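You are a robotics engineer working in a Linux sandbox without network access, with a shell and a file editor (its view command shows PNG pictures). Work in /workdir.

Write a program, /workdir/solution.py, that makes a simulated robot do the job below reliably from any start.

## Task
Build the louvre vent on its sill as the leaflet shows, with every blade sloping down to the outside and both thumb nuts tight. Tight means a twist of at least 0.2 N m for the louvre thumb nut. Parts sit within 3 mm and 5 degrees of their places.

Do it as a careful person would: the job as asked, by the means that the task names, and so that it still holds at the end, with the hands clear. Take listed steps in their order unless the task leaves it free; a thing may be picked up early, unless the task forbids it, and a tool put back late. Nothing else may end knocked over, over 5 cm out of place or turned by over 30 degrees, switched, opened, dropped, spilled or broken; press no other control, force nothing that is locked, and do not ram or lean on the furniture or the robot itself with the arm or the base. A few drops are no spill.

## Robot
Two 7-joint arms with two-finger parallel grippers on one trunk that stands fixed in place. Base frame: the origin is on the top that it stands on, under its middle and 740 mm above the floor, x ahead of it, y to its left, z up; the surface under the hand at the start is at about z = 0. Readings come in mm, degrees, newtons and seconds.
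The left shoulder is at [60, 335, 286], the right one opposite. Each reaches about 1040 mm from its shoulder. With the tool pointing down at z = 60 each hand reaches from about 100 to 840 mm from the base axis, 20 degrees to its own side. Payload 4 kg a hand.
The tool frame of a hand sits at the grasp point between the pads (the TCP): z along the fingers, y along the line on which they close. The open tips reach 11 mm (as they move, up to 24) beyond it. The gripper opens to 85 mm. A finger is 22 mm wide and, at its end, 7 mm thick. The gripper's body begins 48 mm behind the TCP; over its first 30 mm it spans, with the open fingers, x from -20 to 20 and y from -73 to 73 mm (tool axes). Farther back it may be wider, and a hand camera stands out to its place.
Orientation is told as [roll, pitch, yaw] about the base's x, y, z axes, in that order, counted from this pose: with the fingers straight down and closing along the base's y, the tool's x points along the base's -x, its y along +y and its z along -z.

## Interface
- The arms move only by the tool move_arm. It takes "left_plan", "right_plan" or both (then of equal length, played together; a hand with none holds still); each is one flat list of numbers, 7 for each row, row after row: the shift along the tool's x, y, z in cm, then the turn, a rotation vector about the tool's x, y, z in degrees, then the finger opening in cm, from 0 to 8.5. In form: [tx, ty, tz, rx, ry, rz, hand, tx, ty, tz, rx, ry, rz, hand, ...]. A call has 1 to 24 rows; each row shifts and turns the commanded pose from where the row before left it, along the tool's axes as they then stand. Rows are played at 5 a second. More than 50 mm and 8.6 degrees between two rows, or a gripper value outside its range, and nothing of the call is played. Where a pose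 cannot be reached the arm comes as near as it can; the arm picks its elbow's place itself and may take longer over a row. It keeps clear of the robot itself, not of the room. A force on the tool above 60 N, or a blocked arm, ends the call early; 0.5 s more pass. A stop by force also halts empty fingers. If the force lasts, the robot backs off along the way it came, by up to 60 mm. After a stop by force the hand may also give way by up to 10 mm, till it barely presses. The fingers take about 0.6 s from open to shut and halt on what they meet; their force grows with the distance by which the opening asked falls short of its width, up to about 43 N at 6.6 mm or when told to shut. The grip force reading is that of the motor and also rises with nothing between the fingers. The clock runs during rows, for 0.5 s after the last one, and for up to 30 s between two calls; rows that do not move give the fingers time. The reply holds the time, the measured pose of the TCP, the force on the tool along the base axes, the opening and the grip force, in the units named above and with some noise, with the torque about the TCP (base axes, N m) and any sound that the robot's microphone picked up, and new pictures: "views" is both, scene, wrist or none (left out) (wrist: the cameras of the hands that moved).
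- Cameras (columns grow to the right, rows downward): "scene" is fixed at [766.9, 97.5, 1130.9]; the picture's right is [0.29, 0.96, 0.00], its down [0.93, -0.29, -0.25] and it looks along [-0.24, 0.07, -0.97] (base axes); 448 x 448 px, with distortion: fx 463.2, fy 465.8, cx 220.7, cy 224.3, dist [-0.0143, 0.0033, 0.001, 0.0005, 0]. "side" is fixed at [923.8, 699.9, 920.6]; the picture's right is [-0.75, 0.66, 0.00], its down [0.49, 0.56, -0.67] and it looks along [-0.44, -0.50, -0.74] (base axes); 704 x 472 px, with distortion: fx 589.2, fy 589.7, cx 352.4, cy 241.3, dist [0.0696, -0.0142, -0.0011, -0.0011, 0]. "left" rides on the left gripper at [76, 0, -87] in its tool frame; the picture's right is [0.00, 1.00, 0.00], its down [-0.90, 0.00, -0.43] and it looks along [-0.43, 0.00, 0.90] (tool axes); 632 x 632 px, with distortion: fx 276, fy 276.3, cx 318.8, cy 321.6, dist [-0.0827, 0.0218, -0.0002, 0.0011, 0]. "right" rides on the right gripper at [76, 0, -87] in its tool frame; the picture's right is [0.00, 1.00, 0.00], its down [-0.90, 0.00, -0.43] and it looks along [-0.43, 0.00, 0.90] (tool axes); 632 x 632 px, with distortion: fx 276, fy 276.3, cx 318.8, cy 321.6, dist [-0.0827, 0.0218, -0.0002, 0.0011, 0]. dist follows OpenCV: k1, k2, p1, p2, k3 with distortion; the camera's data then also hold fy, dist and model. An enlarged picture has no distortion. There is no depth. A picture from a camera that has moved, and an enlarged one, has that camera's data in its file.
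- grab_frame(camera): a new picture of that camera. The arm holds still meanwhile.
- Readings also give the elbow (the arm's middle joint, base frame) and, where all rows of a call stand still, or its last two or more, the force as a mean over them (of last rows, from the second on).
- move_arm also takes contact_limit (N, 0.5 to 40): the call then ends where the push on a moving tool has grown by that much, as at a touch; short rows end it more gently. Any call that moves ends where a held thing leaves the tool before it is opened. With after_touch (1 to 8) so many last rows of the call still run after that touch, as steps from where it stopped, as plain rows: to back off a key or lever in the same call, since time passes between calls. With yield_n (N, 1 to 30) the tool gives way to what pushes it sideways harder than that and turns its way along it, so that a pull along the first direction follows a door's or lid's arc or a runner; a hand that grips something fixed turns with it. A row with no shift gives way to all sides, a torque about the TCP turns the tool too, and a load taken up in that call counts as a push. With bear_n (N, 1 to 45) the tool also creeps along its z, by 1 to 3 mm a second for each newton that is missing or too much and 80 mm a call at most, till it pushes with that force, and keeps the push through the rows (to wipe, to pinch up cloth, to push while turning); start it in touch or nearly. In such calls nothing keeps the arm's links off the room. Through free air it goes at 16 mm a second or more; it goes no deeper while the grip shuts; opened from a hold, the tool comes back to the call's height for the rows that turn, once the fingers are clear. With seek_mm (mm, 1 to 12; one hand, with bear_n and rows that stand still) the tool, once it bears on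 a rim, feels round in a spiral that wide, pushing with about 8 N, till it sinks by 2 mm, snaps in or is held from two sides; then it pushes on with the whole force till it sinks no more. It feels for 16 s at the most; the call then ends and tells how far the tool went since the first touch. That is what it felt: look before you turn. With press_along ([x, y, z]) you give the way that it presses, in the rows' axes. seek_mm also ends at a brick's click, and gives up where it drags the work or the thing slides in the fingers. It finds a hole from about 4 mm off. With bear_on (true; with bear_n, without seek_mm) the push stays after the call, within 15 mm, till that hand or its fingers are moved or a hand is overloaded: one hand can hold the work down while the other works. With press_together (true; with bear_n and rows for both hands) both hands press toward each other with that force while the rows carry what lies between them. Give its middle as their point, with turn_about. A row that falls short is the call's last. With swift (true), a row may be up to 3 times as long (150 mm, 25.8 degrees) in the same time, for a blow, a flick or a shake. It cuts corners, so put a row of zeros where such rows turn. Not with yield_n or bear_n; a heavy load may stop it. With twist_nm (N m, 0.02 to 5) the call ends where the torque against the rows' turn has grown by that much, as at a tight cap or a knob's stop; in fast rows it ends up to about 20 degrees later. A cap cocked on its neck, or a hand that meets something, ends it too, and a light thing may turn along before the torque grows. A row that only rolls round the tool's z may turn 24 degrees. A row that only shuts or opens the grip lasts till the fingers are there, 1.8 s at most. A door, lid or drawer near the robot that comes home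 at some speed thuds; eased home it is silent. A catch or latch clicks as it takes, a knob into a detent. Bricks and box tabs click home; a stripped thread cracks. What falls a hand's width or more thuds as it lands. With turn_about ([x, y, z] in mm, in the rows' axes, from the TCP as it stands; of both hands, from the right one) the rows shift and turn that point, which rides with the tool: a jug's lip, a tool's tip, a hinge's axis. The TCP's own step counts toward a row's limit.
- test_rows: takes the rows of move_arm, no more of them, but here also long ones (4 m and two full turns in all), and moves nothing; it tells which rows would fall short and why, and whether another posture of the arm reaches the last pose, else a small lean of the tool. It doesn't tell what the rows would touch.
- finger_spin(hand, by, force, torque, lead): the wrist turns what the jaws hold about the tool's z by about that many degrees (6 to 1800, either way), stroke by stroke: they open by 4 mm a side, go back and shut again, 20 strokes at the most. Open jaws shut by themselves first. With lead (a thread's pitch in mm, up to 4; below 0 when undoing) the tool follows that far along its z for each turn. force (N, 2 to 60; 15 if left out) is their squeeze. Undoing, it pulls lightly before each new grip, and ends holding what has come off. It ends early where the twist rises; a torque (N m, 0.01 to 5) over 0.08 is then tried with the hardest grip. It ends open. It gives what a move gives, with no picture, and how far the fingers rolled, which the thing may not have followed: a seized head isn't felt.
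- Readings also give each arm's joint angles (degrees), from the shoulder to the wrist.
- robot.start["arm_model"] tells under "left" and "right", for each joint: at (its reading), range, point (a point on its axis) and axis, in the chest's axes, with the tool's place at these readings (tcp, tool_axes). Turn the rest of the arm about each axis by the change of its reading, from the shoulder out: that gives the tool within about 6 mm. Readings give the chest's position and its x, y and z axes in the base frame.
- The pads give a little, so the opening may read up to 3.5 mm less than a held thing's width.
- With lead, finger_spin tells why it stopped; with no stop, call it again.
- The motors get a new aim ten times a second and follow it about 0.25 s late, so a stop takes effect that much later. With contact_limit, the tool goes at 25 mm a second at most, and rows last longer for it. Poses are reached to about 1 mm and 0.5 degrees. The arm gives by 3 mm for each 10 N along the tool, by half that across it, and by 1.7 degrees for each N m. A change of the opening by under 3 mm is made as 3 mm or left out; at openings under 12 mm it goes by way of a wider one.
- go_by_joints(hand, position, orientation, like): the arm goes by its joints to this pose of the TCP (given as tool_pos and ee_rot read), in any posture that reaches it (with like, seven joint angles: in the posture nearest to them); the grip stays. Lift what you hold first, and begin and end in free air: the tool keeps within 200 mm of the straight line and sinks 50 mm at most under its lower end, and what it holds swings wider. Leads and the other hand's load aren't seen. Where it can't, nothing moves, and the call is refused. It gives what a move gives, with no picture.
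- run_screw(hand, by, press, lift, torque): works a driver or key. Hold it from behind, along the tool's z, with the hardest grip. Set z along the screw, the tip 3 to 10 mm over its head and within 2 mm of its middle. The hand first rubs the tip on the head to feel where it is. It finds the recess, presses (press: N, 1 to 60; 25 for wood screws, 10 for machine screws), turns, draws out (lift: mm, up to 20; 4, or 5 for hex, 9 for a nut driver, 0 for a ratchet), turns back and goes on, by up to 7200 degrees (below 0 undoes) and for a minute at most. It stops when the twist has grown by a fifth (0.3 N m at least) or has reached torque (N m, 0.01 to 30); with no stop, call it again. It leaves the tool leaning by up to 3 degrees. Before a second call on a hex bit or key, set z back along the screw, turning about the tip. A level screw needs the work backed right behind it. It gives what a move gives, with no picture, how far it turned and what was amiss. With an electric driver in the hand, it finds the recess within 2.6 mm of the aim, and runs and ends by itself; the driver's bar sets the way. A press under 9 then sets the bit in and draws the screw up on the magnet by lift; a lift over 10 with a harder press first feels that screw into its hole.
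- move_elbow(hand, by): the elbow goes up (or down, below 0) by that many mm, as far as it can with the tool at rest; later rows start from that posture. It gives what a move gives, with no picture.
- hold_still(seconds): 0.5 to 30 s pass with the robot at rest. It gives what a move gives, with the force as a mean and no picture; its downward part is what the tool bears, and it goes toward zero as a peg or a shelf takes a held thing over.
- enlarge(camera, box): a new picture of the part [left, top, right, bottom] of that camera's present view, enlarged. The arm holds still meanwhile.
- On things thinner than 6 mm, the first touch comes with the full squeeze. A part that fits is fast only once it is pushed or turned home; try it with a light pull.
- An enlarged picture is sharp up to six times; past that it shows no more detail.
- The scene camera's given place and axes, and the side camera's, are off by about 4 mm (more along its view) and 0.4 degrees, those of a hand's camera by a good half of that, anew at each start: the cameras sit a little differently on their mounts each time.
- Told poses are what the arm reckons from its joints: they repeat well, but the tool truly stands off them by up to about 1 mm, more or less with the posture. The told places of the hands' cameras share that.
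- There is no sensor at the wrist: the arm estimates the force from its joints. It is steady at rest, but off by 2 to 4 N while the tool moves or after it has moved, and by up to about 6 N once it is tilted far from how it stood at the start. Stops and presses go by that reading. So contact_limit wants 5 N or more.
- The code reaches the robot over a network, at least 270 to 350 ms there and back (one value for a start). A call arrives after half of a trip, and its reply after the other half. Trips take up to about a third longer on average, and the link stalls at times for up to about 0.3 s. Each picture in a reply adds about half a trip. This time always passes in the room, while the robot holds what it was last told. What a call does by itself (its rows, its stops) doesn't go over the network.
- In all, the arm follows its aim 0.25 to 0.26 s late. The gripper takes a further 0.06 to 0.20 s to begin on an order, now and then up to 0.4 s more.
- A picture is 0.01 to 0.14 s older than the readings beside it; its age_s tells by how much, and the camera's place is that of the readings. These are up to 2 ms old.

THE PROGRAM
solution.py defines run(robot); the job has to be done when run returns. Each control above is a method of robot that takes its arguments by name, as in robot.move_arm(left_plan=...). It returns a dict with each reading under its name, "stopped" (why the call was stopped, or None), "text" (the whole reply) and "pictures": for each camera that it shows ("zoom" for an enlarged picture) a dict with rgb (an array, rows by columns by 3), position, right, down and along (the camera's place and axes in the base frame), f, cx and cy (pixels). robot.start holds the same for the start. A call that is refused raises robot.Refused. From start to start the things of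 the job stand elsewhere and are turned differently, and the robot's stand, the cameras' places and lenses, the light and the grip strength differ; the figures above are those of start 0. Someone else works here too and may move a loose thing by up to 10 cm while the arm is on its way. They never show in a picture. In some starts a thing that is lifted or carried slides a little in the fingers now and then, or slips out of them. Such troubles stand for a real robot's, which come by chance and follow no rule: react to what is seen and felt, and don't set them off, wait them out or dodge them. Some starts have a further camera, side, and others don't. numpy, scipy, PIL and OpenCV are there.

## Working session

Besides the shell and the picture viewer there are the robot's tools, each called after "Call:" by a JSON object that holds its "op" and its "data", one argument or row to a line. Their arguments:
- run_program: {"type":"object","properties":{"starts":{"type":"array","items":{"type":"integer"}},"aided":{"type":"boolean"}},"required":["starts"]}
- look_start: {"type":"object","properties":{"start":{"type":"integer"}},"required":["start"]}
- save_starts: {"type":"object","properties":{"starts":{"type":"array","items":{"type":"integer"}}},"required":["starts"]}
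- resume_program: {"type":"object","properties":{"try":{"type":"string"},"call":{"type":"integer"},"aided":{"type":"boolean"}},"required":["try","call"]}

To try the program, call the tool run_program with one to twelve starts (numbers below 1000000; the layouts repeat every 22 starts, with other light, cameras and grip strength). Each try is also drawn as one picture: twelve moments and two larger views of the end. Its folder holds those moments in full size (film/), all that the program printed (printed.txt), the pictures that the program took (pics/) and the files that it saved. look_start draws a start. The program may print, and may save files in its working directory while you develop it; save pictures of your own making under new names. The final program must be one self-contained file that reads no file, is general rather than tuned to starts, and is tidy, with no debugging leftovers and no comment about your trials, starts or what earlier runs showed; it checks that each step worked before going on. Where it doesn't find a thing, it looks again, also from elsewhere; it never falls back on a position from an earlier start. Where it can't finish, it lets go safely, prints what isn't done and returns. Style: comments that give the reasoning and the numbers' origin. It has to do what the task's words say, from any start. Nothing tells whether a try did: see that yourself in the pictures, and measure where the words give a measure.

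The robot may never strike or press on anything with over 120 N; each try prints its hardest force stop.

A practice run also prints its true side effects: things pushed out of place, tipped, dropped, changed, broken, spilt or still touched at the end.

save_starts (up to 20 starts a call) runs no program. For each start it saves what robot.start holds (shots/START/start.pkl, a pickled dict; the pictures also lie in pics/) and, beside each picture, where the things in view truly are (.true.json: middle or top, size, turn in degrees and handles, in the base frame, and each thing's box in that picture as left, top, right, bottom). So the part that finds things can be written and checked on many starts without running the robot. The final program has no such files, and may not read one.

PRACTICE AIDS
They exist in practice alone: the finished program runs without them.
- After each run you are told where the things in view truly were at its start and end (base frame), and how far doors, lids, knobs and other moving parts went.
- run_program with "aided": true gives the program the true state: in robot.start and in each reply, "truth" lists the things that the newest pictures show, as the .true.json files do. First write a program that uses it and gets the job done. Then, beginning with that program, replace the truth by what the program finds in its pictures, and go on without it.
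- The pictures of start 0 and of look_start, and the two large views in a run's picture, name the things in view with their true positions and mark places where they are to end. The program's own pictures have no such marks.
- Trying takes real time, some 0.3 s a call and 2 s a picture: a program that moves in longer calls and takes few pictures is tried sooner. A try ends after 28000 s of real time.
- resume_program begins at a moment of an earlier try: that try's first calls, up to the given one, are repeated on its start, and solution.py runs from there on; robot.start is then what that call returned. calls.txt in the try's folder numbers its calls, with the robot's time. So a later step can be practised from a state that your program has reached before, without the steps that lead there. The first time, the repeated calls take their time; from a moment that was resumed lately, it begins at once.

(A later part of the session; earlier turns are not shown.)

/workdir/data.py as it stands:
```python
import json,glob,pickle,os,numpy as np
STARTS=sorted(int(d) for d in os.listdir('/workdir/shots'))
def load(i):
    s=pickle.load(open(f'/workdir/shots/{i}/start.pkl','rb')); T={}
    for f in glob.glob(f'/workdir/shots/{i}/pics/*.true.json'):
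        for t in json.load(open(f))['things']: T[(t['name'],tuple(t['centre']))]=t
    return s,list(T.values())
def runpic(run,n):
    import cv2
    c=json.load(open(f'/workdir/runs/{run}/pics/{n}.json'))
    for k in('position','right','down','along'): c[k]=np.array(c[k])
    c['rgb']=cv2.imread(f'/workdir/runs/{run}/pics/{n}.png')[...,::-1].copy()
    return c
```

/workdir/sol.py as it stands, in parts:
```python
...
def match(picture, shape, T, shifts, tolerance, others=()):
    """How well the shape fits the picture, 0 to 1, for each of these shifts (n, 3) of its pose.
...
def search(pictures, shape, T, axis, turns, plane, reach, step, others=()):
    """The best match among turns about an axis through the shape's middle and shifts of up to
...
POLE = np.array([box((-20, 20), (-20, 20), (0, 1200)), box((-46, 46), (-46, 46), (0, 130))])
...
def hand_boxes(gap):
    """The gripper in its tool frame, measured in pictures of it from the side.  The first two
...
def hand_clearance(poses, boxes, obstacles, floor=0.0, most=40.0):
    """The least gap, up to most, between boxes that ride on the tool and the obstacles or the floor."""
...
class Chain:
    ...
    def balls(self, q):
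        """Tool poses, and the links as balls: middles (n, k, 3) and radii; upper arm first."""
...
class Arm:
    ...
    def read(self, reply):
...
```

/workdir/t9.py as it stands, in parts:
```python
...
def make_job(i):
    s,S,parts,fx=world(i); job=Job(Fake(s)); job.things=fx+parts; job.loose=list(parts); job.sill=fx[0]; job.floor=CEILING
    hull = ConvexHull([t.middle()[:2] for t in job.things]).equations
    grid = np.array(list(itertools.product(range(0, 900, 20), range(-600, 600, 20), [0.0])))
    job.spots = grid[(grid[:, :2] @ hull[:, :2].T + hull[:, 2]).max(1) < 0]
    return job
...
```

Call:
{"op": "run_program", "data": {
  "starts": [330,331,332,335,336,342,344]
}}

```text
start 330: the program ran to its end; ended at 2774 s after 739 calls; force stops 0; side effects: lv holder r1 on the floor; picture: runs/022_start330/film.png
truly, at the start (base frame, mm): blade holder middle [568.0, -8.0, 20.0], turned 81.0 degrees; blade holder middle [545.0, 348.0, 20.0], turned 82.0 degrees; louvre blade middle [577.0, 144.0, 31.0], turned 96.0 degrees; blade holder middle [546.0, -104.0, 20.0], turned 98.0 degrees; blade holder middle [572.0, 438.0, 20.0], turned 75.0 degrees; louvre blade middle [542.0, 140.0, 31.0], turned 96.0 degrees; blade holder middle [427.0, -37.0, 20.0], turned 76.0 degrees; blade holder middle [333.0, 381.0, 20.0], turned 125.0 degrees; louvre blade middle [508.0, 136.0, 31.0], turned 96.0 degrees; blade holder middle [490.0, -32.0, 20.0], turned 101.0 degrees; blade holder middle [425.0, 378.0, 20.0], turned 92.0 degrees; louvre blade middle [473.0, 132.0, 31.0], turned 96.0 degrees; louvre head middle [311.0, 529.0, 6.0], turned 163.0 degrees; jamb channel middle [358.0, -49.0, 80.0], turned 120.0 degrees; jamb channel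 middle [455.0, 296.0, 80.0], turned -81.0 degrees; louvre thumb nut middle [477.0, -140.0, 8.0], turned 72.0 degrees
truly, at the end (base frame, mm): blade holder middle [569.0, -8.0, 20.0], turned 82.0 degrees; blade holder middle [349.0, 276.0, 40.0], turned 90.0 degrees; louvre blade middle [577.0, 143.0, 31.0], turned 96.0 degrees; blade holder middle [350.0, 63.0, 40.0], turned 90.0 degrees; blade holder middle [492.0, 882.0, -720.0], turned -92.0 degrees; louvre blade middle [350.0, 168.0, 81.0], turned 90.0 degrees; blade holder middle [350.0, 63.0, 80.0], turned 90.0 degrees; blade holder middle [333.0, 381.0, 20.0], turned 125.0 degrees; louvre blade middle [349.0, 169.0, 42.0], turned -90.0 degrees; blade holder middle [526.0, -10.0, 20.0], turned 93.0 degrees; blade holder middle [350.0, 276.0, 80.0], turned 91.0 degrees; louvre blade middle [446.0, 120.0, 17.0], turned 79.0 degrees; louvre head middle [311.0, 529.0, 6.0], turned 163.0 degrees; jamb channel middle [540.0, 281.0, 80.0], turned 0.0 degrees; jamb channel middle [455.0, 296.0, 80.0], turned -81.0 degrees; louvre thumb nut middle [508.0, -138.0, 8.0], turned 87.0 degrees
                                                                                                                                                                                                                                                                                                                                                                                                                                                                                                                                                                                                                                                                                                                                                                                                                                                                                                                                                                                                                                                                                                                                                                                                                                                                                  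                                                                                                                                                                                                                                                                                                                                                                                                                                                                                                                                                  
[50] REFUSED
[105] setback: DEV dropped the nut from 88 at [ 494. -139.  106.]
[127] DEV nut stands at [ 509. -137.    8.]
[138] setback: DEV dropped the grey holder from 56 at [570. 428.  87.]
[318] setback: DEV dropped the channel from 59 at [346. -28. 144.]
[358] DEV channel lies [454. -91.  23.] z-axis [ 0.95 -0.3   0.  ]; relay (np.float64(0.18), 32)
[363] setback: a black holder is not where it was
[403] DEV channel lies [454. -91.  23.] z-axis [ 0.95 -0.3   0.  ]; relay (np.float64(0.18), 32)
[419] DEV channel stands at [540. 280.  80.]
[471] setback: DEV dropped the blade from 60 at [451. 128.  91.]
[536] setback: a black holder is not where it was
[602] setback: the blade is not where it was wall 1996 cpu 335 MB 378

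start 331: the program ran to its end; ended at 1989 s after 518 calls; force stops 0; side effects: none; picture: runs/022_start331/film.png
truly, at the start (base frame, mm): blade holder middle [574.0, -108.0, 20.0], turned 99.0 degrees; blade holder middle [353.0, 153.0, 20.0], turned 165.0 degrees; louvre blade middle [475.0, 4.0, 31.0], turned 135.0 degrees; blade holder middle [673.0, -238.0, 20.0], turned 133.0 degrees; blade holder middle [271.0, 207.0, 20.0], turned 136.0 degrees; louvre blade middle [450.0, -21.0, 31.0], turned 135.0 degrees; blade holder middle [524.0, -241.0, 20.0], turned 141.0 degrees; blade holder middle [218.0, 53.0, 20.0], turned 148.0 degrees; louvre blade middle [426.0, -46.0, 31.0], turned 135.0 degrees; blade holder middle [592.0, -289.0, 20.0], turned 128.0 degrees; blade holder middle [253.0, 140.0, 20.0], turned 146.0 degrees; louvre blade middle [401.0, -71.0, 31.0], turned 135.0 degrees; louvre head middle [172.0, 211.0, 6.0], turned -131.0 degrees; jamb channel middle [464.0, -302.0, 80.0], turned 102.0 degrees; jamb channel middle [141.0, -53.0, 80.0], turned -75.0 degrees; louvre thumb nut middle [745.0, -304.0, 8.0], turned 142.0 degrees
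truly, at the end (base frame, mm): blade holder middle [741.0, -300.0, 20.0], turned -90.0 degrees; blade holder middle [264.0, -52.0, 40.0], turned 135.0 degrees; louvre blade middle [475.0, 4.0, 31.0], turned 135.0 degrees; blade holder middle [414.0, -203.0, 80.0], turned 135.0 degrees; blade holder middle [271.0, 207.0, 20.0], turned 136.0 degrees; louvre blade middle [339.0, -128.0, 81.0], turned -45.0 degrees; blade holder middle [524.0, -241.0, 20.0], turned 141.0 degrees; blade holder middle [218.0, 53.0, 20.0], turned 148.0 degrees; louvre blade middle [339.0, -128.0, 42.0], turned -45.0 degrees; blade holder middle [414.0, -203.0, 40.0], turned 135.0 degrees; blade holder middle [263.0, -52.0, 80.0], turned 135.0 degrees; louvre blade middle [406.0, -65.0, 26.0], turned 134.0 degrees; louvre head middle [172.0, 211.0, 6.0], turned -131.0 degrees; jamb channel middle [464.0, -302.0, 80.0], turned 102.0 degrees; jamb channel middle [141.0, -53.0, 80.0], turned -75.0 degrees; louvre thumb nut middle [220.0, -192.0, 13.0], turned 91.0 degrees
                                                                                                                                                                                                                                                                                                                                                                                                                                                                                                                                                                                                                                                                                                                                                                                                                                                   
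[64] setback: DEV dropped the nut from 92 at [ 741. -305.  100.]
[133] DEV nut lies [ 669. -321.    8.] z-axis [ 0.  0. -1.]; relay (np.float64(0.12), 26.4)
[150] DEV nut lies [ 220. -180.   14.] z-axis [-1.  0.  0.]; relay (np.float64(0.56), 26.4)
[156] REFUSED
[157] setback: the left arm was stopped on its way: the arm fell short
[157] DEV nut lies [ 220. -180.   14.] z-axis [-1.  0.  0.]; relay (np.float64(0.56), 26.4)
[158] REFUSED
[159] REFUSED
[166] REFUSED
[167] REFUSED
[168] nut: the left arm was stopped on its way: the arm fell short
[168] REFUSED
[169] nut: the left arm was stopped on its way: the arm fell short
[169] REFUSED
[170] REFUSED
[178] setback: the nut did not get to its place
[178] DEV nut lies [ 218. -190.   14.] z-axis [-1.   -0.01 -0.  ]; relay (np.float64(0.59), 26.4)
[178] REFUSED
[179] REFUSED
[186] REFUSED
[187] REFUSED
[188] REFUSED
[189] nut: the left arm was stopped on its way: the arm fell short
[189] REFUSED
[190] nut: the left arm was stopped on its way: the arm fell short
[190] REFUSED
[191] REFUSED
[199] setback: the nut did not get to its place
[199] REFUSED
[200] setback: the left arm was stopped on its way: the arm fell short
[200] DEV black holder stands at [ 673. -238.   20.]
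[200] setback: no free way for the left arm
[200] DEV channel stands at [ 463. -301.   80.]
[200] setback: no free way for the left arm
[200] REFUSED
[201] REFUSED
[259] setback: DEV dropped the blade from 84 at [412. -69. 115.]
[346] setback: the black holder is not seen in its place
[442] black holder: it does not go on
[457] black holder: it does not go on
[468] setback: the black holder did not get to its place wall 1848 cpu 283 MB 293

start 332: the program ran to its end; ended at 2151 s after 583 calls; force stops 0; side effects: lv holder l0 on the floor; picture: runs/022_start332/film.png
truly, at the start (base frame, mm): blade holder middle [593.0, -63.0, 20.0], turned 161.0 degrees; blade holder middle [322.0, 145.0, 20.0], turned 141.0 degrees; louvre blade middle [452.0, 23.0, 31.0], turned 137.0 degrees; blade holder middle [664.0, -210.0, 20.0], turned 153.0 degrees; blade holder middle [244.0, 223.0, 20.0], turned 134.0 degrees; louvre blade middle [429.0, -3.0, 31.0], turned 137.0 degrees; blade holder middle [581.0, -147.0, 20.0], turned 119.0 degrees; blade holder middle [255.0, 78.0, 20.0], turned 151.0 degrees; louvre blade middle [405.0, -28.0, 31.0], turned 137.0 degrees; blade holder middle [594.0, -267.0, 20.0], turned 135.0 degrees; blade holder middle [209.0, 125.0, 20.0], turned 106.0 degrees; louvre blade middle [381.0, -54.0, 31.0], turned 137.0 degrees; louvre head middle [123.0, 212.0, 6.0], turned -141.0 degrees; jamb channel middle [489.0, -257.0, 80.0], turned 126.0 degrees; jamb channel middle [114.0, -2.0, 80.0], turned -74.0 degrees; louvre thumb nut middle [696.0, -289.0, 8.0], turned 131.0 degrees
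truly, at the end (base frame, mm): blade holder middle [793.0, -578.0, -720.0], turned -35.0 degrees; blade holder middle [253.0, 209.0, 20.0], turned 129.0 degrees; louvre blade middle [451.0, 22.0, 31.0], turned 137.0 degrees; blade holder middle [664.0, -210.0, 20.0], turned 153.0 degrees; blade holder middle [264.0, -51.0, 40.0], turned 135.0 degrees; louvre blade middle [340.0, -128.0, 81.0], turned -45.0 degrees; blade holder middle [415.0, -202.0, 40.0], turned 135.0 degrees; blade holder middle [264.0, -51.0, 80.0], turned 135.0 degrees; louvre blade middle [340.0, -128.0, 42.0], turned -45.0 degrees; blade holder middle [415.0, -202.0, 80.0], turned 135.0 degrees; blade holder middle [209.0, 125.0, 20.0], turned 106.0 degrees; louvre blade middle [398.0, -87.0, 26.0], turned 132.0 degrees; louvre head middle [123.0, 212.0, 6.0], turned -141.0 degrees; jamb channel middle [599.0, -360.0, 80.0], turned 90.0 degrees; jamb channel middle [114.0, -2.0, 80.0], turned -74.0 degrees; louvre thumb nut middle [699.0, -290.0, 8.0], turned 133.0 degrees
                                                                                                                                                                                                                                                                                                                                                                                                                                                                                                                                                                                                                                                                                                                                                                                                                                                                                                                                                                                                                                                                                                                                                                                                                                                                                                                                                                                    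                                                                                                                                                                                                                                                                                                                                                                                                                                                                                                                                                                                                                                                    
[70] setback: DEV dropped the nut from 65 at [ 497. -336.   82.]
[90] DEV nut stands at [ 485. -328.    9.]
[101] setback: DEV dropped the black holder from 107 at [585. -60. 129.]
[277] setback: DEV dropped the channel from 80 at [ 475. -235.  166.]
[308] DEV channel lies [ 571. -359.   25.] z-axis [-0.87  0.49  0.1 ]; relay (np.float64(0.65), 45)
[324] DEV channel stands at [ 600. -360.   80.]
[374] setback: DEV dropped the blade from 105 at [389. -28. 136.]
[456] setback: a grey holder is not where it was wall 1660 cpu 289 MB 329

start 335: the program ran to its end; ended at 1209 s after 324 calls; force stops 0; side effects: none; picture: runs/022_start335/film.png
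truly, at the start (base frame, mm): blade holder middle [627.0, -102.0, 20.0], turned 135.0 degrees; blade holder middle [331.0, 157.0, 20.0], turned 130.0 degrees; louvre blade middle [480.0, 12.0, 31.0], turned 121.0 degrees; blade holder middle [660.0, -152.0, 20.0], turned 135.0 degrees; blade holder middle [311.0, 213.0, 20.0], turned 117.0 degrees; louvre blade middle [450.0, -6.0, 31.0], turned 121.0 degrees; blade holder middle [555.0, -185.0, 20.0], turned 145.0 degrees; blade holder middle [188.0, 70.0, 20.0], turned 138.0 degrees; louvre blade middle [420.0, -24.0, 31.0], turned 121.0 degrees; blade holder middle [493.0, -260.0, 20.0], turned 141.0 degrees; blade holder middle [145.0, 111.0, 20.0], turned 133.0 degrees; louvre blade middle [390.0, -42.0, 31.0], turned 121.0 degrees; louvre head middle [68.0, 180.0, 6.0], turned -139.0 degrees; jamb channel middle [533.0, -360.0, 80.0], turned 121.0 degrees; jamb channel middle [139.0, -72.0, 80.0], turned -49.0 degrees; louvre thumb nut middle [653.0, -252.0, 8.0], turned 116.0 degrees
truly, at the end (base frame, mm): blade holder middle [415.0, -203.0, 40.0], turned 135.0 degrees; blade holder middle [264.0, -52.0, 80.0], turned 135.0 degrees; louvre blade middle [480.0, 11.0, 31.0], turned 121.0 degrees; blade holder middle [415.0, -202.0, 80.0], turned 135.0 degrees; blade holder middle [264.0, -52.0, 40.0], turned 135.0 degrees; louvre blade middle [450.0, -6.0, 31.0], turned 121.0 degrees; blade holder middle [555.0, -185.0, 20.0], turned 145.0 degrees; blade holder middle [188.0, 70.0, 20.0], turned 138.0 degrees; louvre blade middle [340.0, -128.0, 81.0], turned 135.0 degrees; blade holder middle [493.0, -260.0, 20.0], turned 141.0 degrees; blade holder middle [145.0, 111.0, 20.0], turned 133.0 degrees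; louvre blade middle [339.0, -127.0, 42.0], turned 135.0 degrees; louvre head middle [62.0, 175.0, 6.0], turned -139.0 degrees; jamb channel middle [533.0, -360.0, 80.0], turned 121.0 degrees; jamb channel middle [139.0, -72.0, 80.0], turned -49.0 degrees; louvre thumb nut middle [639.0, -259.0, 8.0], turned 40.0 degrees
                                                                                                                                                                                                                                                                                                                                                                                                                                                                                                                                                                                                                                                                                                                                                                                                                                                                                                                                                                                                                                                                                                                                                                                                                                                                                                                                                                                                                                                                                                                                                                                                                                                                                                                                                                                                                                                                                                                                                                                                                        
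[49] setback: DEV dropped the nut from 60 at [ 643. -256.   71.]
[70] DEV nut stands at [ 638. -258.    8.]
[80] setback: DEV dropped the grey holder from 100 at [306. 227. 123.]
[103] DEV grey holder lies [276. 106.  21.] z-axis [-0.88  0.47 -0.01]; relay (np.float64(0.28), 31)
[122] DEV grey holder stands at [ 260. -240.   20.]
[132] setback: DEV dropped the head from 60 at [ 65. 179.  63.]
[158] DEV head stands at [ 61. 175.   6.]
[189] REFUSED
[214] setback: DEV dropped the blade from 110 at [399. -56. 141.]
[288] REFUSED wall 951 cpu 88 MB 259

start 336: the program ran to its end; ended at 274 s after 64 calls; force stops 0; side effects: none; picture: runs/022_start336/film.png
truly, at the start (base frame, mm): blade holder middle [298.0, -160.0, 20.0], turned 27.0 degrees; blade holder middle [458.0, 84.0, 20.0], turned 55.0 degrees; louvre blade middle [394.0, -48.0, 31.0], turned 50.0 degrees; blade holder middle [103.0, -240.0, 20.0], turned 57.0 degrees; blade holder middle [531.0, 152.0, 20.0], turned 61.0 degrees; louvre blade middle [367.0, -26.0, 31.0], turned 50.0 degrees; blade holder middle [153.0, -119.0, 20.0], turned 46.0 degrees; blade holder middle [429.0, 146.0, 20.0], turned 37.0 degrees; louvre blade middle [340.0, -4.0, 31.0], turned 50.0 degrees; blade holder middle [186.0, -172.0, 20.0], turned 7.0 degrees; blade holder middle [463.0, 205.0, 20.0], turned 40.0 degrees; louvre blade middle [313.0, 19.0, 31.0], turned 50.0 degrees; louvre head middle [469.0, 392.0, 6.0], turned 107.0 degrees; jamb channel middle [71.0, -87.0, 80.0], turned 22.0 degrees; jamb channel middle [347.0, 341.0, 80.0], turned -136.0 degrees; louvre thumb nut middle [21.0, -174.0, 8.0], turned 8.0 degrees
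truly, at the end (base frame, mm): blade holder middle [298.0, -160.0, 20.0], turned 27.0 degrees; blade holder middle [458.0, 84.0, 20.0], turned 55.0 degrees; louvre blade middle [394.0, -48.0, 31.0], turned 50.0 degrees; blade holder middle [103.0, -240.0, 20.0], turned 57.0 degrees; blade holder middle [531.0, 152.0, 20.0], turned 61.0 degrees; louvre blade middle [367.0, -26.0, 31.0], turned 50.0 degrees; blade holder middle [153.0, -119.0, 20.0], turned 46.0 degrees; blade holder middle [429.0, 146.0, 20.0], turned 37.0 degrees; louvre blade middle [340.0, -4.0, 31.0], turned 50.0 degrees; blade holder middle [186.0, -172.0, 20.0], turned 7.0 degrees; blade holder middle [463.0, 205.0, 20.0], turned 40.0 degrees; louvre blade middle [313.0, 19.0, 31.0], turned 50.0 degrees; louvre head middle [469.0, 392.0, 6.0], turned 107.0 degrees; jamb channel middle [71.0, -87.0, 80.0], turned 22.0 degrees; jamb channel middle [347.0, 341.0, 80.0], turned -136.0 degrees; louvre thumb nut middle [21.0, -174.0, 8.0], turned 8.0 degrees
                                                                                                                                                                                                                                                                                                                                                                                                                                                                                                                                                                                                                                                                                                                                                                                                                                                                                                                                                                                                                                                                                                                                                                                                                                                                                                                                                                                                           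                                                                                                                                                                                                                                                                                                                                                                                                                                                                                                                                                                                                                                                                                                                                                                                                                                                                                                                                     
[58] REFUSED
[59] Stopped: the left arm was stopped on its way: the arm fell short.
[63] Not done: grey holder 1, black holder 1, blade 1, grey holder 2, black holder 2, blade 2, grey holder 3, black holder 3, blade 3,  wall 225 cpu 44 MB 326

start 342: the program ran to its end; ended at 2672 s after 731 calls; force stops 0; side effects: none; picture: runs/022_start342/film.png
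truly, at the start (base frame, mm): blade holder middle [532.0, -23.0, 20.0], turned 126.0 degrees; blade holder middle [576.0, 374.0, 20.0], turned 103.0 degrees; louvre blade middle [566.0, 195.0, 31.0], turned 93.0 degrees; blade holder middle [566.0, -90.0, 20.0], turned 96.0 degrees; blade holder middle [527.0, 452.0, 20.0], turned 94.0 degrees; louvre blade middle [531.0, 193.0, 31.0], turned 93.0 degrees; blade holder middle [343.0, -14.0, 20.0], turned 112.0 degrees; blade holder middle [467.0, 347.0, 20.0], turned 94.0 degrees; louvre blade middle [496.0, 192.0, 31.0], turned 93.0 degrees; blade holder middle [438.0, -18.0, 20.0], turned 124.0 degrees; blade holder middle [418.0, 472.0, 20.0], turned 81.0 degrees; louvre blade middle [461.0, 190.0, 31.0], turned 93.0 degrees; louvre head middle [363.0, 578.0, 6.0], turned 174.0 degrees; jamb channel middle [367.0, -95.0, 80.0], turned 76.0 degrees; jamb channel middle [314.0, 431.0, 80.0], turned -95.0 degrees; louvre thumb nut middle [544.0, -176.0, 8.0], turned 82.0 degrees
truly, at the end (base frame, mm): blade holder middle [350.0, 63.0, 80.0], turned 90.0 degrees; blade holder middle [350.0, 276.0, 40.0], turned 91.0 degrees; louvre blade middle [418.0, 162.0, 14.0], turned -87.0 degrees; blade holder middle [351.0, 63.0, 40.0], turned 90.0 degrees; blade holder middle [350.0, 276.0, 80.0], turned 89.0 degrees; louvre blade middle [420.0, 166.0, 10.0], turned -84.0 degrees; blade holder middle [343.0, -14.0, 20.0], turned 112.0 degrees; blade holder middle [467.0, 347.0, 20.0], turned 94.0 degrees; louvre blade middle [350.0, 169.0, 42.0], turned -90.0 degrees; blade holder middle [499.0, -139.0, 20.0], turned 135.0 degrees; blade holder middle [418.0, 472.0, 20.0], turned 81.0 degrees; louvre blade middle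 [420.0, 207.0, 8.0], turned 92.0 degrees; louvre head middle [355.0, 580.0, 6.0], turned 174.0 degrees; jamb channel middle [367.0, -95.0, 80.0], turned 76.0 degrees; jamb channel middle [314.0, 431.0, 80.0], turned -95.0 degrees; louvre thumb nut middle [544.0, -176.0, 8.0], turned 82.0 degrees
                                                                                                                                                                                                                                                                                                                                                                                                                                                                                                                                                                                                                                                                                                                                                                                                                                                                                                                                                                                                                                                                                                 
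[77] setback: DEV dropped the nut from 56 at [ 450. -163.   73.]
[99] DEV nut stands at [ 437. -162.    8.]
[108] setback: DEV dropped the black holder from 55 at [434. -10.  84.]
[130] DEV black holder lies [481. -66.  15.] z-axis [ 0.87  0.32 -0.37]; relay (np.float64(0.21), 40)
[146] DEV black holder lies [460.  20.  16.] z-axis [ 0.71 -0.71  0.  ]; relay (np.float64(0.14), 40)
[163] DEV black holder stands at [ 500. -140.   20.]
[175] setback: DEV dropped the head from 95 at [361. 579.  97.]
[195] DEV head stands at [357. 579.   6.]
[246] setback: DEV dropped the blade from 101 at [434. 212. 132.]
[346] REFUSED
[352] blade: it has slid in the fingers
[356] blade: it has slid in the fingers
[357] REFUSED
[367] setback: the blade did not get to its place
[386] blade: it does not get down to its ledges
[399] setback: the blade is not seen in its place
[457] blade: it has slid in the fingers
[461] blade: it has slid in the fingers
[471] setback: the blade did not get to its place
[530] blade: it has slid in the fingers
[534] blade: it has slid in the fingers
[544] setback: the blade did not get to its place
[594] setback: the blade is not seen in its place
[636] setback: no way to fit a blade
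[682] setback: no way to fit a blade
[728] Stopped: too many tries.
[729] Not done: blade 2, grey holder 3, black holder 3, blade 3, grey holder 4, black holder 4, blade 4, channel, channel, head, nut, nu wall 1996 cpu 243 MB 329

start 344: the program ran to its end; ended at 1393 s after 359 calls; force stops 0; side effects: none; picture: runs/022_start344/film.png
truly, at the start (base frame, mm): blade holder middle [589.0, -79.0, 20.0], turned 128.0 degrees; blade holder middle [367.0, 143.0, 20.0], turned 152.0 degrees; louvre blade middle [459.0, 24.0, 31.0], turned 127.0 degrees; blade holder middle [651.0, -170.0, 20.0], turned 158.0 degrees; blade holder middle [330.0, 193.0, 20.0], turned 95.0 degrees; louvre blade middle [431.0, 3.0, 31.0], turned 127.0 degrees; blade holder middle [487.0, -219.0, 20.0], turned 167.0 degrees; blade holder middle [165.0, 111.0, 20.0], turned 113.0 degrees; louvre blade middle [403.0, -18.0, 31.0], turned 127.0 degrees; blade holder middle [537.0, -117.0, 20.0], turned 111.0 degrees; blade holder middle [267.0, 122.0, 20.0], turned 123.0 degrees; louvre blade middle [375.0, -39.0, 31.0], turned 127.0 degrees; louvre head middle [79.0, 177.0, 6.0], turned -133.0 degrees; jamb channel middle [493.0, -306.0, 80.0], turned 174.0 degrees; jamb channel middle [140.0, 41.0, 80.0], turned -30.0 degrees; louvre thumb nut middle [715.0, -257.0, 8.0], turned 138.0 degrees
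truly, at the end (base frame, mm): blade holder middle [593.0, -75.0, 20.0], turned 130.0 degrees; blade holder middle [228.0, -17.0, 40.0], turned 135.0 degrees; louvre blade middle [459.0, 24.0, 31.0], turned 127.0 degrees; blade holder middle [379.0, -168.0, 40.0], turned 135.0 degrees; blade holder middle [330.0, 193.0, 20.0], turned 95.0 degrees; louvre blade middle [303.0, -93.0, 81.0], turned 135.0 degrees; blade holder middle [379.0, -167.0, 80.0], turned 135.0 degrees; blade holder middle [165.0, 111.0, 20.0], turned 113.0 degrees; louvre blade middle [304.0, -93.0, 42.0], turned 135.0 degrees; blade holder middle [570.0, -120.0, 15.0], turned -66.0 degrees; blade holder middle [228.0, -17.0, 80.0], turned 135.0 degrees; louvre blade middle [379.0, -48.0, 26.0], turned 134.0 degrees; louvre head middle [73.0, 171.0, 6.0], turned -133.0 degrees; jamb channel middle [493.0, -306.0, 80.0], turned 174.0 degrees; jamb channel middle [140.0, 41.0, 80.0], turned -30.0 degrees; louvre thumb nut middle [712.0, -291.0, 8.0], turned 124.0 degrees
                                                                                                                                                                                                                                                                                                                                                                                                                                                                                                                                                                                                                                                                                                                                                                                                                                                                                                                                                                                                                                                                                                                                                                                                                                                                                                                                                                                          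                                                                                                                                                                                                                                                                                                                                                                                                                                                                                                                                                                                                                                                                                                                      
[77] setback: DEV dropped the nut from 84 at [ 716. -273.  103.]
[98] DEV nut stands at [ 713. -291.    8.]
[108] setback: DEV dropped the black holder from 68 at [ 545. -131.   83.]
[127] DEV black holder lies [ 571. -120.   16.] z-axis [-0.81  0.46 -0.36]; relay None
[136] setback: DEV dropped the head from 110 at [ 77. 174. 112.]
[163] DEV head stands at [ 74. 172.   6.]
[234] setback: DEV dropped the blade from 64 at [387. -31.  96.] wall 1155 cpu 186 MB 329
```

```bash
cd /workdir && cat lg.sh; grep -h -A1 REFUSED runs/022_*/printed.txt | grep -v '^\[' | grep -v '^--' | cut -c1-260 | head -40; grep -n -B6 -A6 REFUSED runs/022_start336/printed.txt | cut -c1-330 | head -30
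```

```text
#!/bin/bash
# lg.sh run from to : compact log between call numbers
python3 - "$@" <<'PY'
import sys,re
run,a,b=sys.argv[1],int(sys.argv[2]),int(sys.argv[3]); brief=len(sys.argv)>4; n=0
for l in open(f'/workdir/runs/{run}/printed.txt'):
    m=re.match(r'#(\d+)',l)
    if m: n=int(m[1])
    if not l.strip() or not a<=n<=b: continue
    if re.match(r'#\d+ (grab_frame|enlarge)',l): continue
    if brief and ('go_by_joints' in l and 'REFUSED' not in l): continue
    l=re.sub(r' M \[[^]]*\]','',l).replace("'contact_limit': ",'cl').replace('move_arm ','').replace('go_by_joints','J').replace('the force on the tool changed by as much as was asked','TOUCH').replace('array','').replace(', ',',')
    l=re.sub(r'; the commanded.*','',l); l=re.sub(r' +',' ',l)
    print(l.rstrip()[:260])
PY
REFUSED go_by_joints it found no way there; nothing moved {'position': [52.0, 259.0, 329.0], 'like': [92.0, -17.0, 0.0, 120.0, -1.0, 98.0, -106.0]}
#51 217s move_arm left {} [50.7, 259.5, 330.5] [-20.5, 5.2, -166.8] F [0.1, -1.1, -0.5] M [0.27, 0.28, 0.07] gap 85.2 0.1 
REFUSED go_by_joints it found no way there; nothing moved {'position': [-239.0, -105.0, 558.0], 'like': [150.0, 12.0, 38.0, 56.0, -12.0, 84.0, 78.0]}
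#157 605s move_arm left {} [-320.2, 14.6, 684.4] [-36.2, 35.8, -27.2] F [-2.0, -1.0, -1.2] M [0.49, -0.15, -0.05] gap 85.2 0.1 
REFUSED go_by_joints it found no way there; nothing moved {'position': [136.0, -141.0, 296.0], 'like': [139.0, 49.0, 76.0, 78.0, -9.0, 81.0, 105.0]}
#159 617s move_arm left {} [137.7, -139.3, 297.1] [6.0, -38.4, 2.6] F [1.3, 0.1, -0.6] M [-0.36, 0.38, -0.21] gap 85.2 0.0 
REFUSED go_by_joints it found no way there; nothing moved {'position': [202.0, -180.0, 261.0], 'like': [134.0, 49.0, 69.0, 85.0, -1.0, 61.0, 101.0]}
#160 619s move_arm left {} [204.0, -179.6, 260.6] [-0.2, -45.4, 0.4] F [-0.9, 2.6, -1.1] M [-0.55, 0.43, -0.33] gap 85.2 0.1 
REFUSED go_by_joints it found no way there; nothing moved {'position': [-20.0, -145.0, 313.0], 'like': [152.0, 42.0, 84.0, 80.0, -29.0, 84.0, 124.0]}
#167 659s move_arm left {} [-19.5, -145.8, 312.3] [-1.2, -15.5, -15.9] F [0.0, 0.3, -0.8] M [-0.18, 0.09, -0.06] gap 26.0 23.5 
REFUSED go_by_joints it found no way there; nothing moved {'position': [-81.0, -123.0, 299.0], 'like': [139.0, 36.0, 63.0, 74.0, -32.0, 93.0, 116.0]}
#168 661s move_arm left {} [-36.7, -128.0, 281.7] [6.6, -0.6, -11.0] F [2.2, 1.0, -0.2] M [-0.03, 0.28, 0.03] gap 26.0 23.9 
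REFUSED go_by_joints it found no way there; nothing moved {'position': [-75.0, -150.0, 301.0], 'like': [137.0, 36.0, 61.0, 72.0, -31.0, 91.0, 152.0]}
#169 673s move_arm left {} [-35.5, -128.0, 282.1] [6.8, -0.1, -11.5] F [1.1, 0.4, 0.3] M [-0.06, 0.15, 0.0] gap 26.0 23.5 
REFUSED go_by_joints it found no way there; nothing moved {'position': [114.0, -123.0, 304.0], 'like': [135.0, 53.0, 91.0, 75.0, -28.0, 95.0, 121.0]}
#170 675s move_arm left {} [115.5, -122.7, 303.6] [9.7, -24.5, 3.2] F [0.4, -0.2, -1.8] M [-0.31, 0.3, -0.12] gap 26.0 23.4 
REFUSED go_by_joints it found no way there; nothing moved {'position': [202.0, -180.0, 261.0], 'like': [134.0, 49.0, 69.0, 85.0, -1.0, 61.0, 101.0]}
#171 678s move_arm left {} [202.4, -180.2, 260.8] [-0.2, -45.3, 0.1] F [1.1, 0.1, -1.4] M [-0.15, 0.6, -0.3] gap 26.0 23.7 
REFUSED go_by_joints it found no way there; nothing moved {'position': [216.0, -167.0, 299.0], 'like': [133.0, 60.0, 90.0, 78.0, -20.0, 75.0, 118.0]}
#179 711s move_arm left {} [216.8, -167.2, 298.4] [3.7, -44.3, 3.6] F [-0.4, 0.1, -1.0] M [-0.41, 0.32, -0.15] gap 42.4 0.1 
REFUSED go_by_joints it found no way there; nothing moved {'position': [200.0, -190.0, 261.0], 'like': [132.0, 50.0, 67.0, 82.0, -1.0, 63.0, 100.0]}
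#180 714s move_arm left {} [201.4, -191.0, 260.1] [0.1, -45.3, 1.0] F [1.2, 1.2, -2.7] M [-0.33, 0.43, -0.32] gap 42.4 0.0 
REFUSED go_by_joints it found no way there; nothing moved {'position': [148.0, -159.0, 317.0], 'like': [132.0, 51.0, 87.0, 71.0, -24.0, 89.0, 132.0]}
#187 758s move_arm left {} [150.1, -157.9, 316.5] [11.9, -26.8, -12.2] F [1.4, 0.6, -1.6] M [-0.22, 0.39, -0.17] gap 26.4 24.4 
REFUSED go_by_joints it found no way there; nothing moved {'position': [71.0, -156.0, 273.0], 'like': [132.0, 49.0, 79.0, 73.0, -31.0, 92.0, 126.0]}
#188 761s move_arm left {} [70.7, -156.8, 272.3] [9.2, -13.3, -9.1] F [2.0, 1.4, -0.9] M [-0.24, 0.38, -0.02] gap 26.4 23.6 
REFUSED go_by_joints it found no way there; nothing moved {'position': [-131.0, -171.0, 441.0], 'like': [141.0, 41.0, 81.0, 44.0, -42.0, 111.0, 169.0]}
#189 763s move_arm left {} [-66.5, -181.9, 374.0] [6.4, -6.2, -55.7] F [1.0, 0.0, 0.1] M [0.03, 0.32, -0.15] gap 26.4 24.3 
REFUSED go_by_joints it found no way there; nothing moved {'position': [-151.0, -138.0, 320.0], 'like': [133.0, 43.0, 61.0, 59.0, -45.0, 108.0, 152.0]}
#190 771s move_arm left {} [-66.1, -181.9, 373.8] [6.4, -6.3, -55.6] F [0.9, 0.2, -0.1] M [0.04, 0.3, -0.15] gap 26.4 24.0 
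REFUSED go_by_joints it found no way there; nothing moved {'position': [167.0, -122.0, 286.0], 'like': [135.0, 52.0, 77.0, 79.0, -9.0, 82.0, 107.0]}
#191 775s move_arm left {} [167.9, -121.2, 285.9] [10.8, -40.2, 3.6] F [-2.4, -1.2, -0.1] M [-0.28, 0.19, -0.17] gap 26.0 23.7 
REFUSED go_by_joints it found no way there; nothing moved {'position': [200.0, -190.0, 261.0], 'like': [132.0, 50.0, 67.0, 82.0, -1.0, 63.0, 100.0]}
#192 778s move_arm left {} [200.3, -191.0, 260.7] [0.1, -45.0, 0.5] F [0.5, 1.5, -2.5] M [-0.53, 0.38, -0.3] gap 26.0 23.6 
REFUSED go_by_joints it found no way there; nothing moved {'position': [176.0, -116.0, 509.0], 'like': [138.0, 53.0, 115.0, 61.0, -21.0, 97.0, 118.0]}
#200 830s move_arm left {} [178.6, -147.9, 446.8] [-10.2, -46.1, 16.0] F [-1.9, -1.8, -1.0] M [-0.17, 0.19, -0.11] gap 42.4 0.1 
REFUSED go_by_joints it found no way there; nothing moved {'position': [-169.0, -49.0, 297.0], 'like': [140.0, 39.0, 44.0, 65.0, -24.0, 107.0, 95.0]}
#201 866s move_arm left {} [-165.6, -50.0, 295.1] [21.0, -0.9, -14.9] F [0.9, -1.6, -1.3] M [0.14, 0.33, 0.09] gap 42.4 0.0 
REFUSED go_by_joints it found no way there; nothing moved {'position': [-225.0, 253.0, 300.0], 'like': [138.0, 31.0, 21.0, 107.0, -43.0, 107.0, 93.0]}
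#202 870s move_arm left {} [-224.0, 253.0, 300.2] [64.3, 21.8, -0.2] F [2.5, -1.0, -2.5] M [0.45, 0.31, 0.29] gap 42.4 0.0 
81-#55 228s go_by_joints left {'dq': 1} [411.2, 391.7, 337.8] [-14.2, -16.2, -89.0] F [-0.2, 1.4, -0.7] M [-0.21, -0.04, 0.11] gap 85.2 0.1 
82-#56 enlarge left
83-    identify channel [0.52, 0.05, 0.05, 0.07, 0.3, 0.08, 0.04, 0.47] 0.58 [346.79 343.06  80.  ] [-0.71 -0.71  0.  ] [0. 0. 1.]
84-    hunt nut [(0.15, [72.0, 575.0, 8.0]), (0.24, [80.0, 587.0, 14.0])]
85-#57 250s go_by_joints left {'dq': 6} [80.6, 147.4, 504.2] [-8.9, 2.1, 33.3] F [-0.2, 0.6, 0.2] M [-0.1, 0.0, 0.07] gap 85.2 0.0 
86-#58 255s go_by_joints left {'dq': 5} [-189.8, 202.8, 602.1] [15.8, 10.0, 69.4] F [0.2, 0.9, -2.1] M [0.07, 0.09, -0.06] gap 85.2 0.0 
87:REFUSED go_by_joints it found no way there; nothing moved {'position': [-81.0, -119.0, 292.0], 'like': [119.0, 29.0, 0.0, 74.0, 17.0, 87.0, 59.0]}
88-#59 258s move_arm left {} [-197.2, 91.0, 531.2] [5.0, 9.0, 53.7] F [0.7, 1.1, 0.4] M [-0.15, 0.19, 0.28] gap 85.2 0.2 
89-Stopped: the left arm was stopped on its way: the arm fell short.
90-#60 265s go_by_joints left {'dq': 2} [-86.7, 122.3, 717.6] [-24.2, 35.7, 54.9] F [0.6, 1.1, 0.4] M [-0.27, 0.03, -0.1] gap 85.2 0.0 
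91-#61 268s go_by_joints left {'dq': 0} [222.3, 163.1, 634.0] [-19.3, 18.5, 110.3] F [0.2, -1.1, 1.3] M [-0.06, -0.04, 0.05] gap 85.2 0.0 
92-#62 270s go_by_joints left {'dq': 1} [243.7, 433.5, 539.1] [-5.5, 6.1, 163.5] F [-0.1, 0.8, -0.2] M [0.03, -0.02, 0.12] gap 85.2 0.0 
93-#63 274s go_by_joints left {'dq': 15} [116.3, 654.6, 379.9] [0.1, -0.1, 179.9] F [1.2, 2.2, -0.6] M [-0.02, 0.13, 0.11] gap 85.2 0.0 
94-Not done: grey holder 1, black holder 1, blade 1, grey holder 2, black holder 2, blade 2, grey holder 3, black holder 3, blade 3, grey holder 4, black holder 4, blade 4, channel, channel, head, nut, nut, tightening the nuts.
95-                                                                                                                                                                                                                                                                                                                                       
96:[58] REFUSED
97-[59] Stopped: the left arm was stopped on its way: the arm fell short.
98-[63] Not done: grey holder 1, black holder 1, blade 1, grey holder 2, black holder 2, blade 2, grey holder 3, black holder 3, blade 3,  wall 225 cpu 44 MB 326
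```

```bash
cd /workdir && cat > t24.py <<'EOF'
from t9 import *
import glob,re
job=make_job(1); np.set_printoptions(precision=0)
for f in sorted(glob.glob('runs/02[12]_*/printed.txt'))+sorted(glob.glob('runs/019*/printed.txt')):
    L=open(f).read().split('\n')
    for l,n in zip(L,L[1:]):
        m=re.match(r"REFUSED go_by_joints (.*?) (\{.*\})",l)
        if not m: continue
        d=eval(m[2]); q=np.array([d['like']]); arm=job.arms['right' in n[:30]]
        T,mid,rad=arm.chain.balls(q)
        pole=(np.linalg.norm(mid[0,:,:2],axis=1)-rad); 
        own=(np.linalg.norm(mid[0,9:,:2]-[60,330*arm.side],axis=1)-rad[9:])
        hb=hand_clearance(T,hand_boxes(60),POLE[:1],most=300)[0]
        print(f[5:17],arm.name,m[1][:22],q[0],T[0,:3,3],'pole',round(pole.min()),'at',pole.argmin(),'hand',round(hb),'minx',round(mid[0,:,0].min()), 'short' if 'short' in n or np.linalg.norm(np.array(eval(re.search(r'\[.*?\]',n)[0]))-d['position'])>9 else '')
EOF
python3 t24.py
```

```text
021_start244 left it found no way there; [58. 38.  0. 54.  2. 71. -5.] [ 419. -228.  311.] pole 171 at 6 hand 289 minx 84 
021_start254 right it found no way there; [ 64.  55.  -6.   5.  28. 114. -53.] [433. 199. 396.] pole 157 at 6 hand 300 minx 86 
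021_start262 left it found no way there; [ 62.  29.  24.  71. -11.  53.  -2.] [ 518. -145.  339.] pole 161 at 6 hand 300 minx 79 
022_start330 left it found no way there; [  92.  -17.    0.  120.   -1.   98. -106.] [ 51. 258. 329.] pole 106 at 13 hand 133 minx 51 
022_start331 left it found no way there; [150.  12.  38.  56. -12.  84.  78.] [-234. -107.  558.] pole 98 at 12 hand 126 minx -198 short
022_start331 left it found no way there; [139.  49.  76.  78.  -9.  81. 105.] [ 130. -142.  297.] pole 78 at 10 hand 67 minx -176 
022_start331 left it found no way there; [134.  49.  69.  85.  -1.  61. 101.] [ 203. -183.  267.] pole 55 at 10 hand 97 minx -156 
022_start331 left it found no way there; [152.  42.  84.  80. -29.  84. 124.] [ -21. -145.  311.] pole 85 at 11 hand 47 minx -188 
022_start331 left it found no way there; [139.  36.  63.  74. -32.  93. 116.] [ -82. -126.  301.] pole 54 at 10 hand 51 minx -124 short
022_start331 left it found no way there; [137.  36.  61.  72. -31.  91. 152.] [ -75. -147.  304.] pole 52 at 10 hand 70 minx -118 short
022_start331 left it found no way there; [135.  53.  91.  75. -28.  95. 121.] [ 121. -122.  304.] pole 58 at 10 hand 61 minx -172 
022_start331 left it found no way there; [134.  49.  69.  85.  -1.  61. 101.] [ 203. -183.  267.] pole 55 at 10 hand 97 minx -156 
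022_start331 left it found no way there; [133.  60.  90.  78. -20.  75. 118.] [ 219. -168.  300.] pole 73 at 9 hand 106 minx -182 
022_start331 left it found no way there; [132.  50.  67.  82.  -1.  63. 100.] [ 200. -193.  263.] pole 57 at 9 hand 105 minx -151 
022_start331 left it found no way there; [132.  51.  87.  71. -24.  89. 132.] [ 155. -160.  324.] pole 50 at 9 hand 92 minx -153 
022_start331 left it found no way there; [132.  49.  79.  73. -31.  92. 126.] [  78. -158.  273.] pole 49 at 9 hand 78 minx -147 
022_start331 left it found no way there; [141.  41.  81.  44. -42. 111. 169.] [-129. -172.  437.] pole 110 at 10 hand 105 minx -156 short
022_start331 left it found no way there; [133.  43.  61.  59. -45. 108. 152.] [-154. -138.  316.] pole 79 at 9 hand 105 minx -134 short
022_start331 left it found no way there; [135.  52.  77.  79.  -9.  82. 107.] [ 167. -123.  285.] pole 69 at 9 hand 74 minx -170 
022_start331 left it found no way there; [132.  50.  67.  82.  -1.  63. 100.] [ 200. -193.  263.] pole 57 at 9 hand 105 minx -151 
022_start331 left it found no way there; [138.  53. 115.  61. -21.  97. 118.] [ 175. -117.  508.] pole 70 at 11 hand 58 minx -183 short
022_start331 left it found no way there; [140.  39.  44.  65. -24. 107.  95.] [-174.  -44.  294.] pole 126 at 9 hand 106 minx -205 
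022_start331 left it found no way there; [138.  31.  21. 107. -43. 107.  93.] [-226.  254.  301.] pole 111 at 10 hand 183 minx -205 
022_start335 left it found no way there; [55. 29. 14. 78. -8. 42.  2.] [ 528. -146.  302.] pole 186 at 6 hand 280 minx 81 
022_start335 left it found no way there; [55. 30. 12. 78. -3. 37. -4.] [ 541. -163.  304.] pole 185 at 6 hand 281 minx 82 
022_start336 left it found no way there; [119.  29.   0.  74.  17.  87.  59.] [ -85. -115.  291.] pole 62 at 9 hand 53 minx -188 short
022_start342 right it found no way there; [ 43.  39. -29.  39.  29. 103.  22.] [449.  95. 393.] pole 240 at 6 hand 300 minx 91 
022_start342 right it found no way there; [  41.   49.   -0.   37.  -12.   84. -128.] [534. 168. 286.] pole 246 at 3 hand 264 minx 98 short
```

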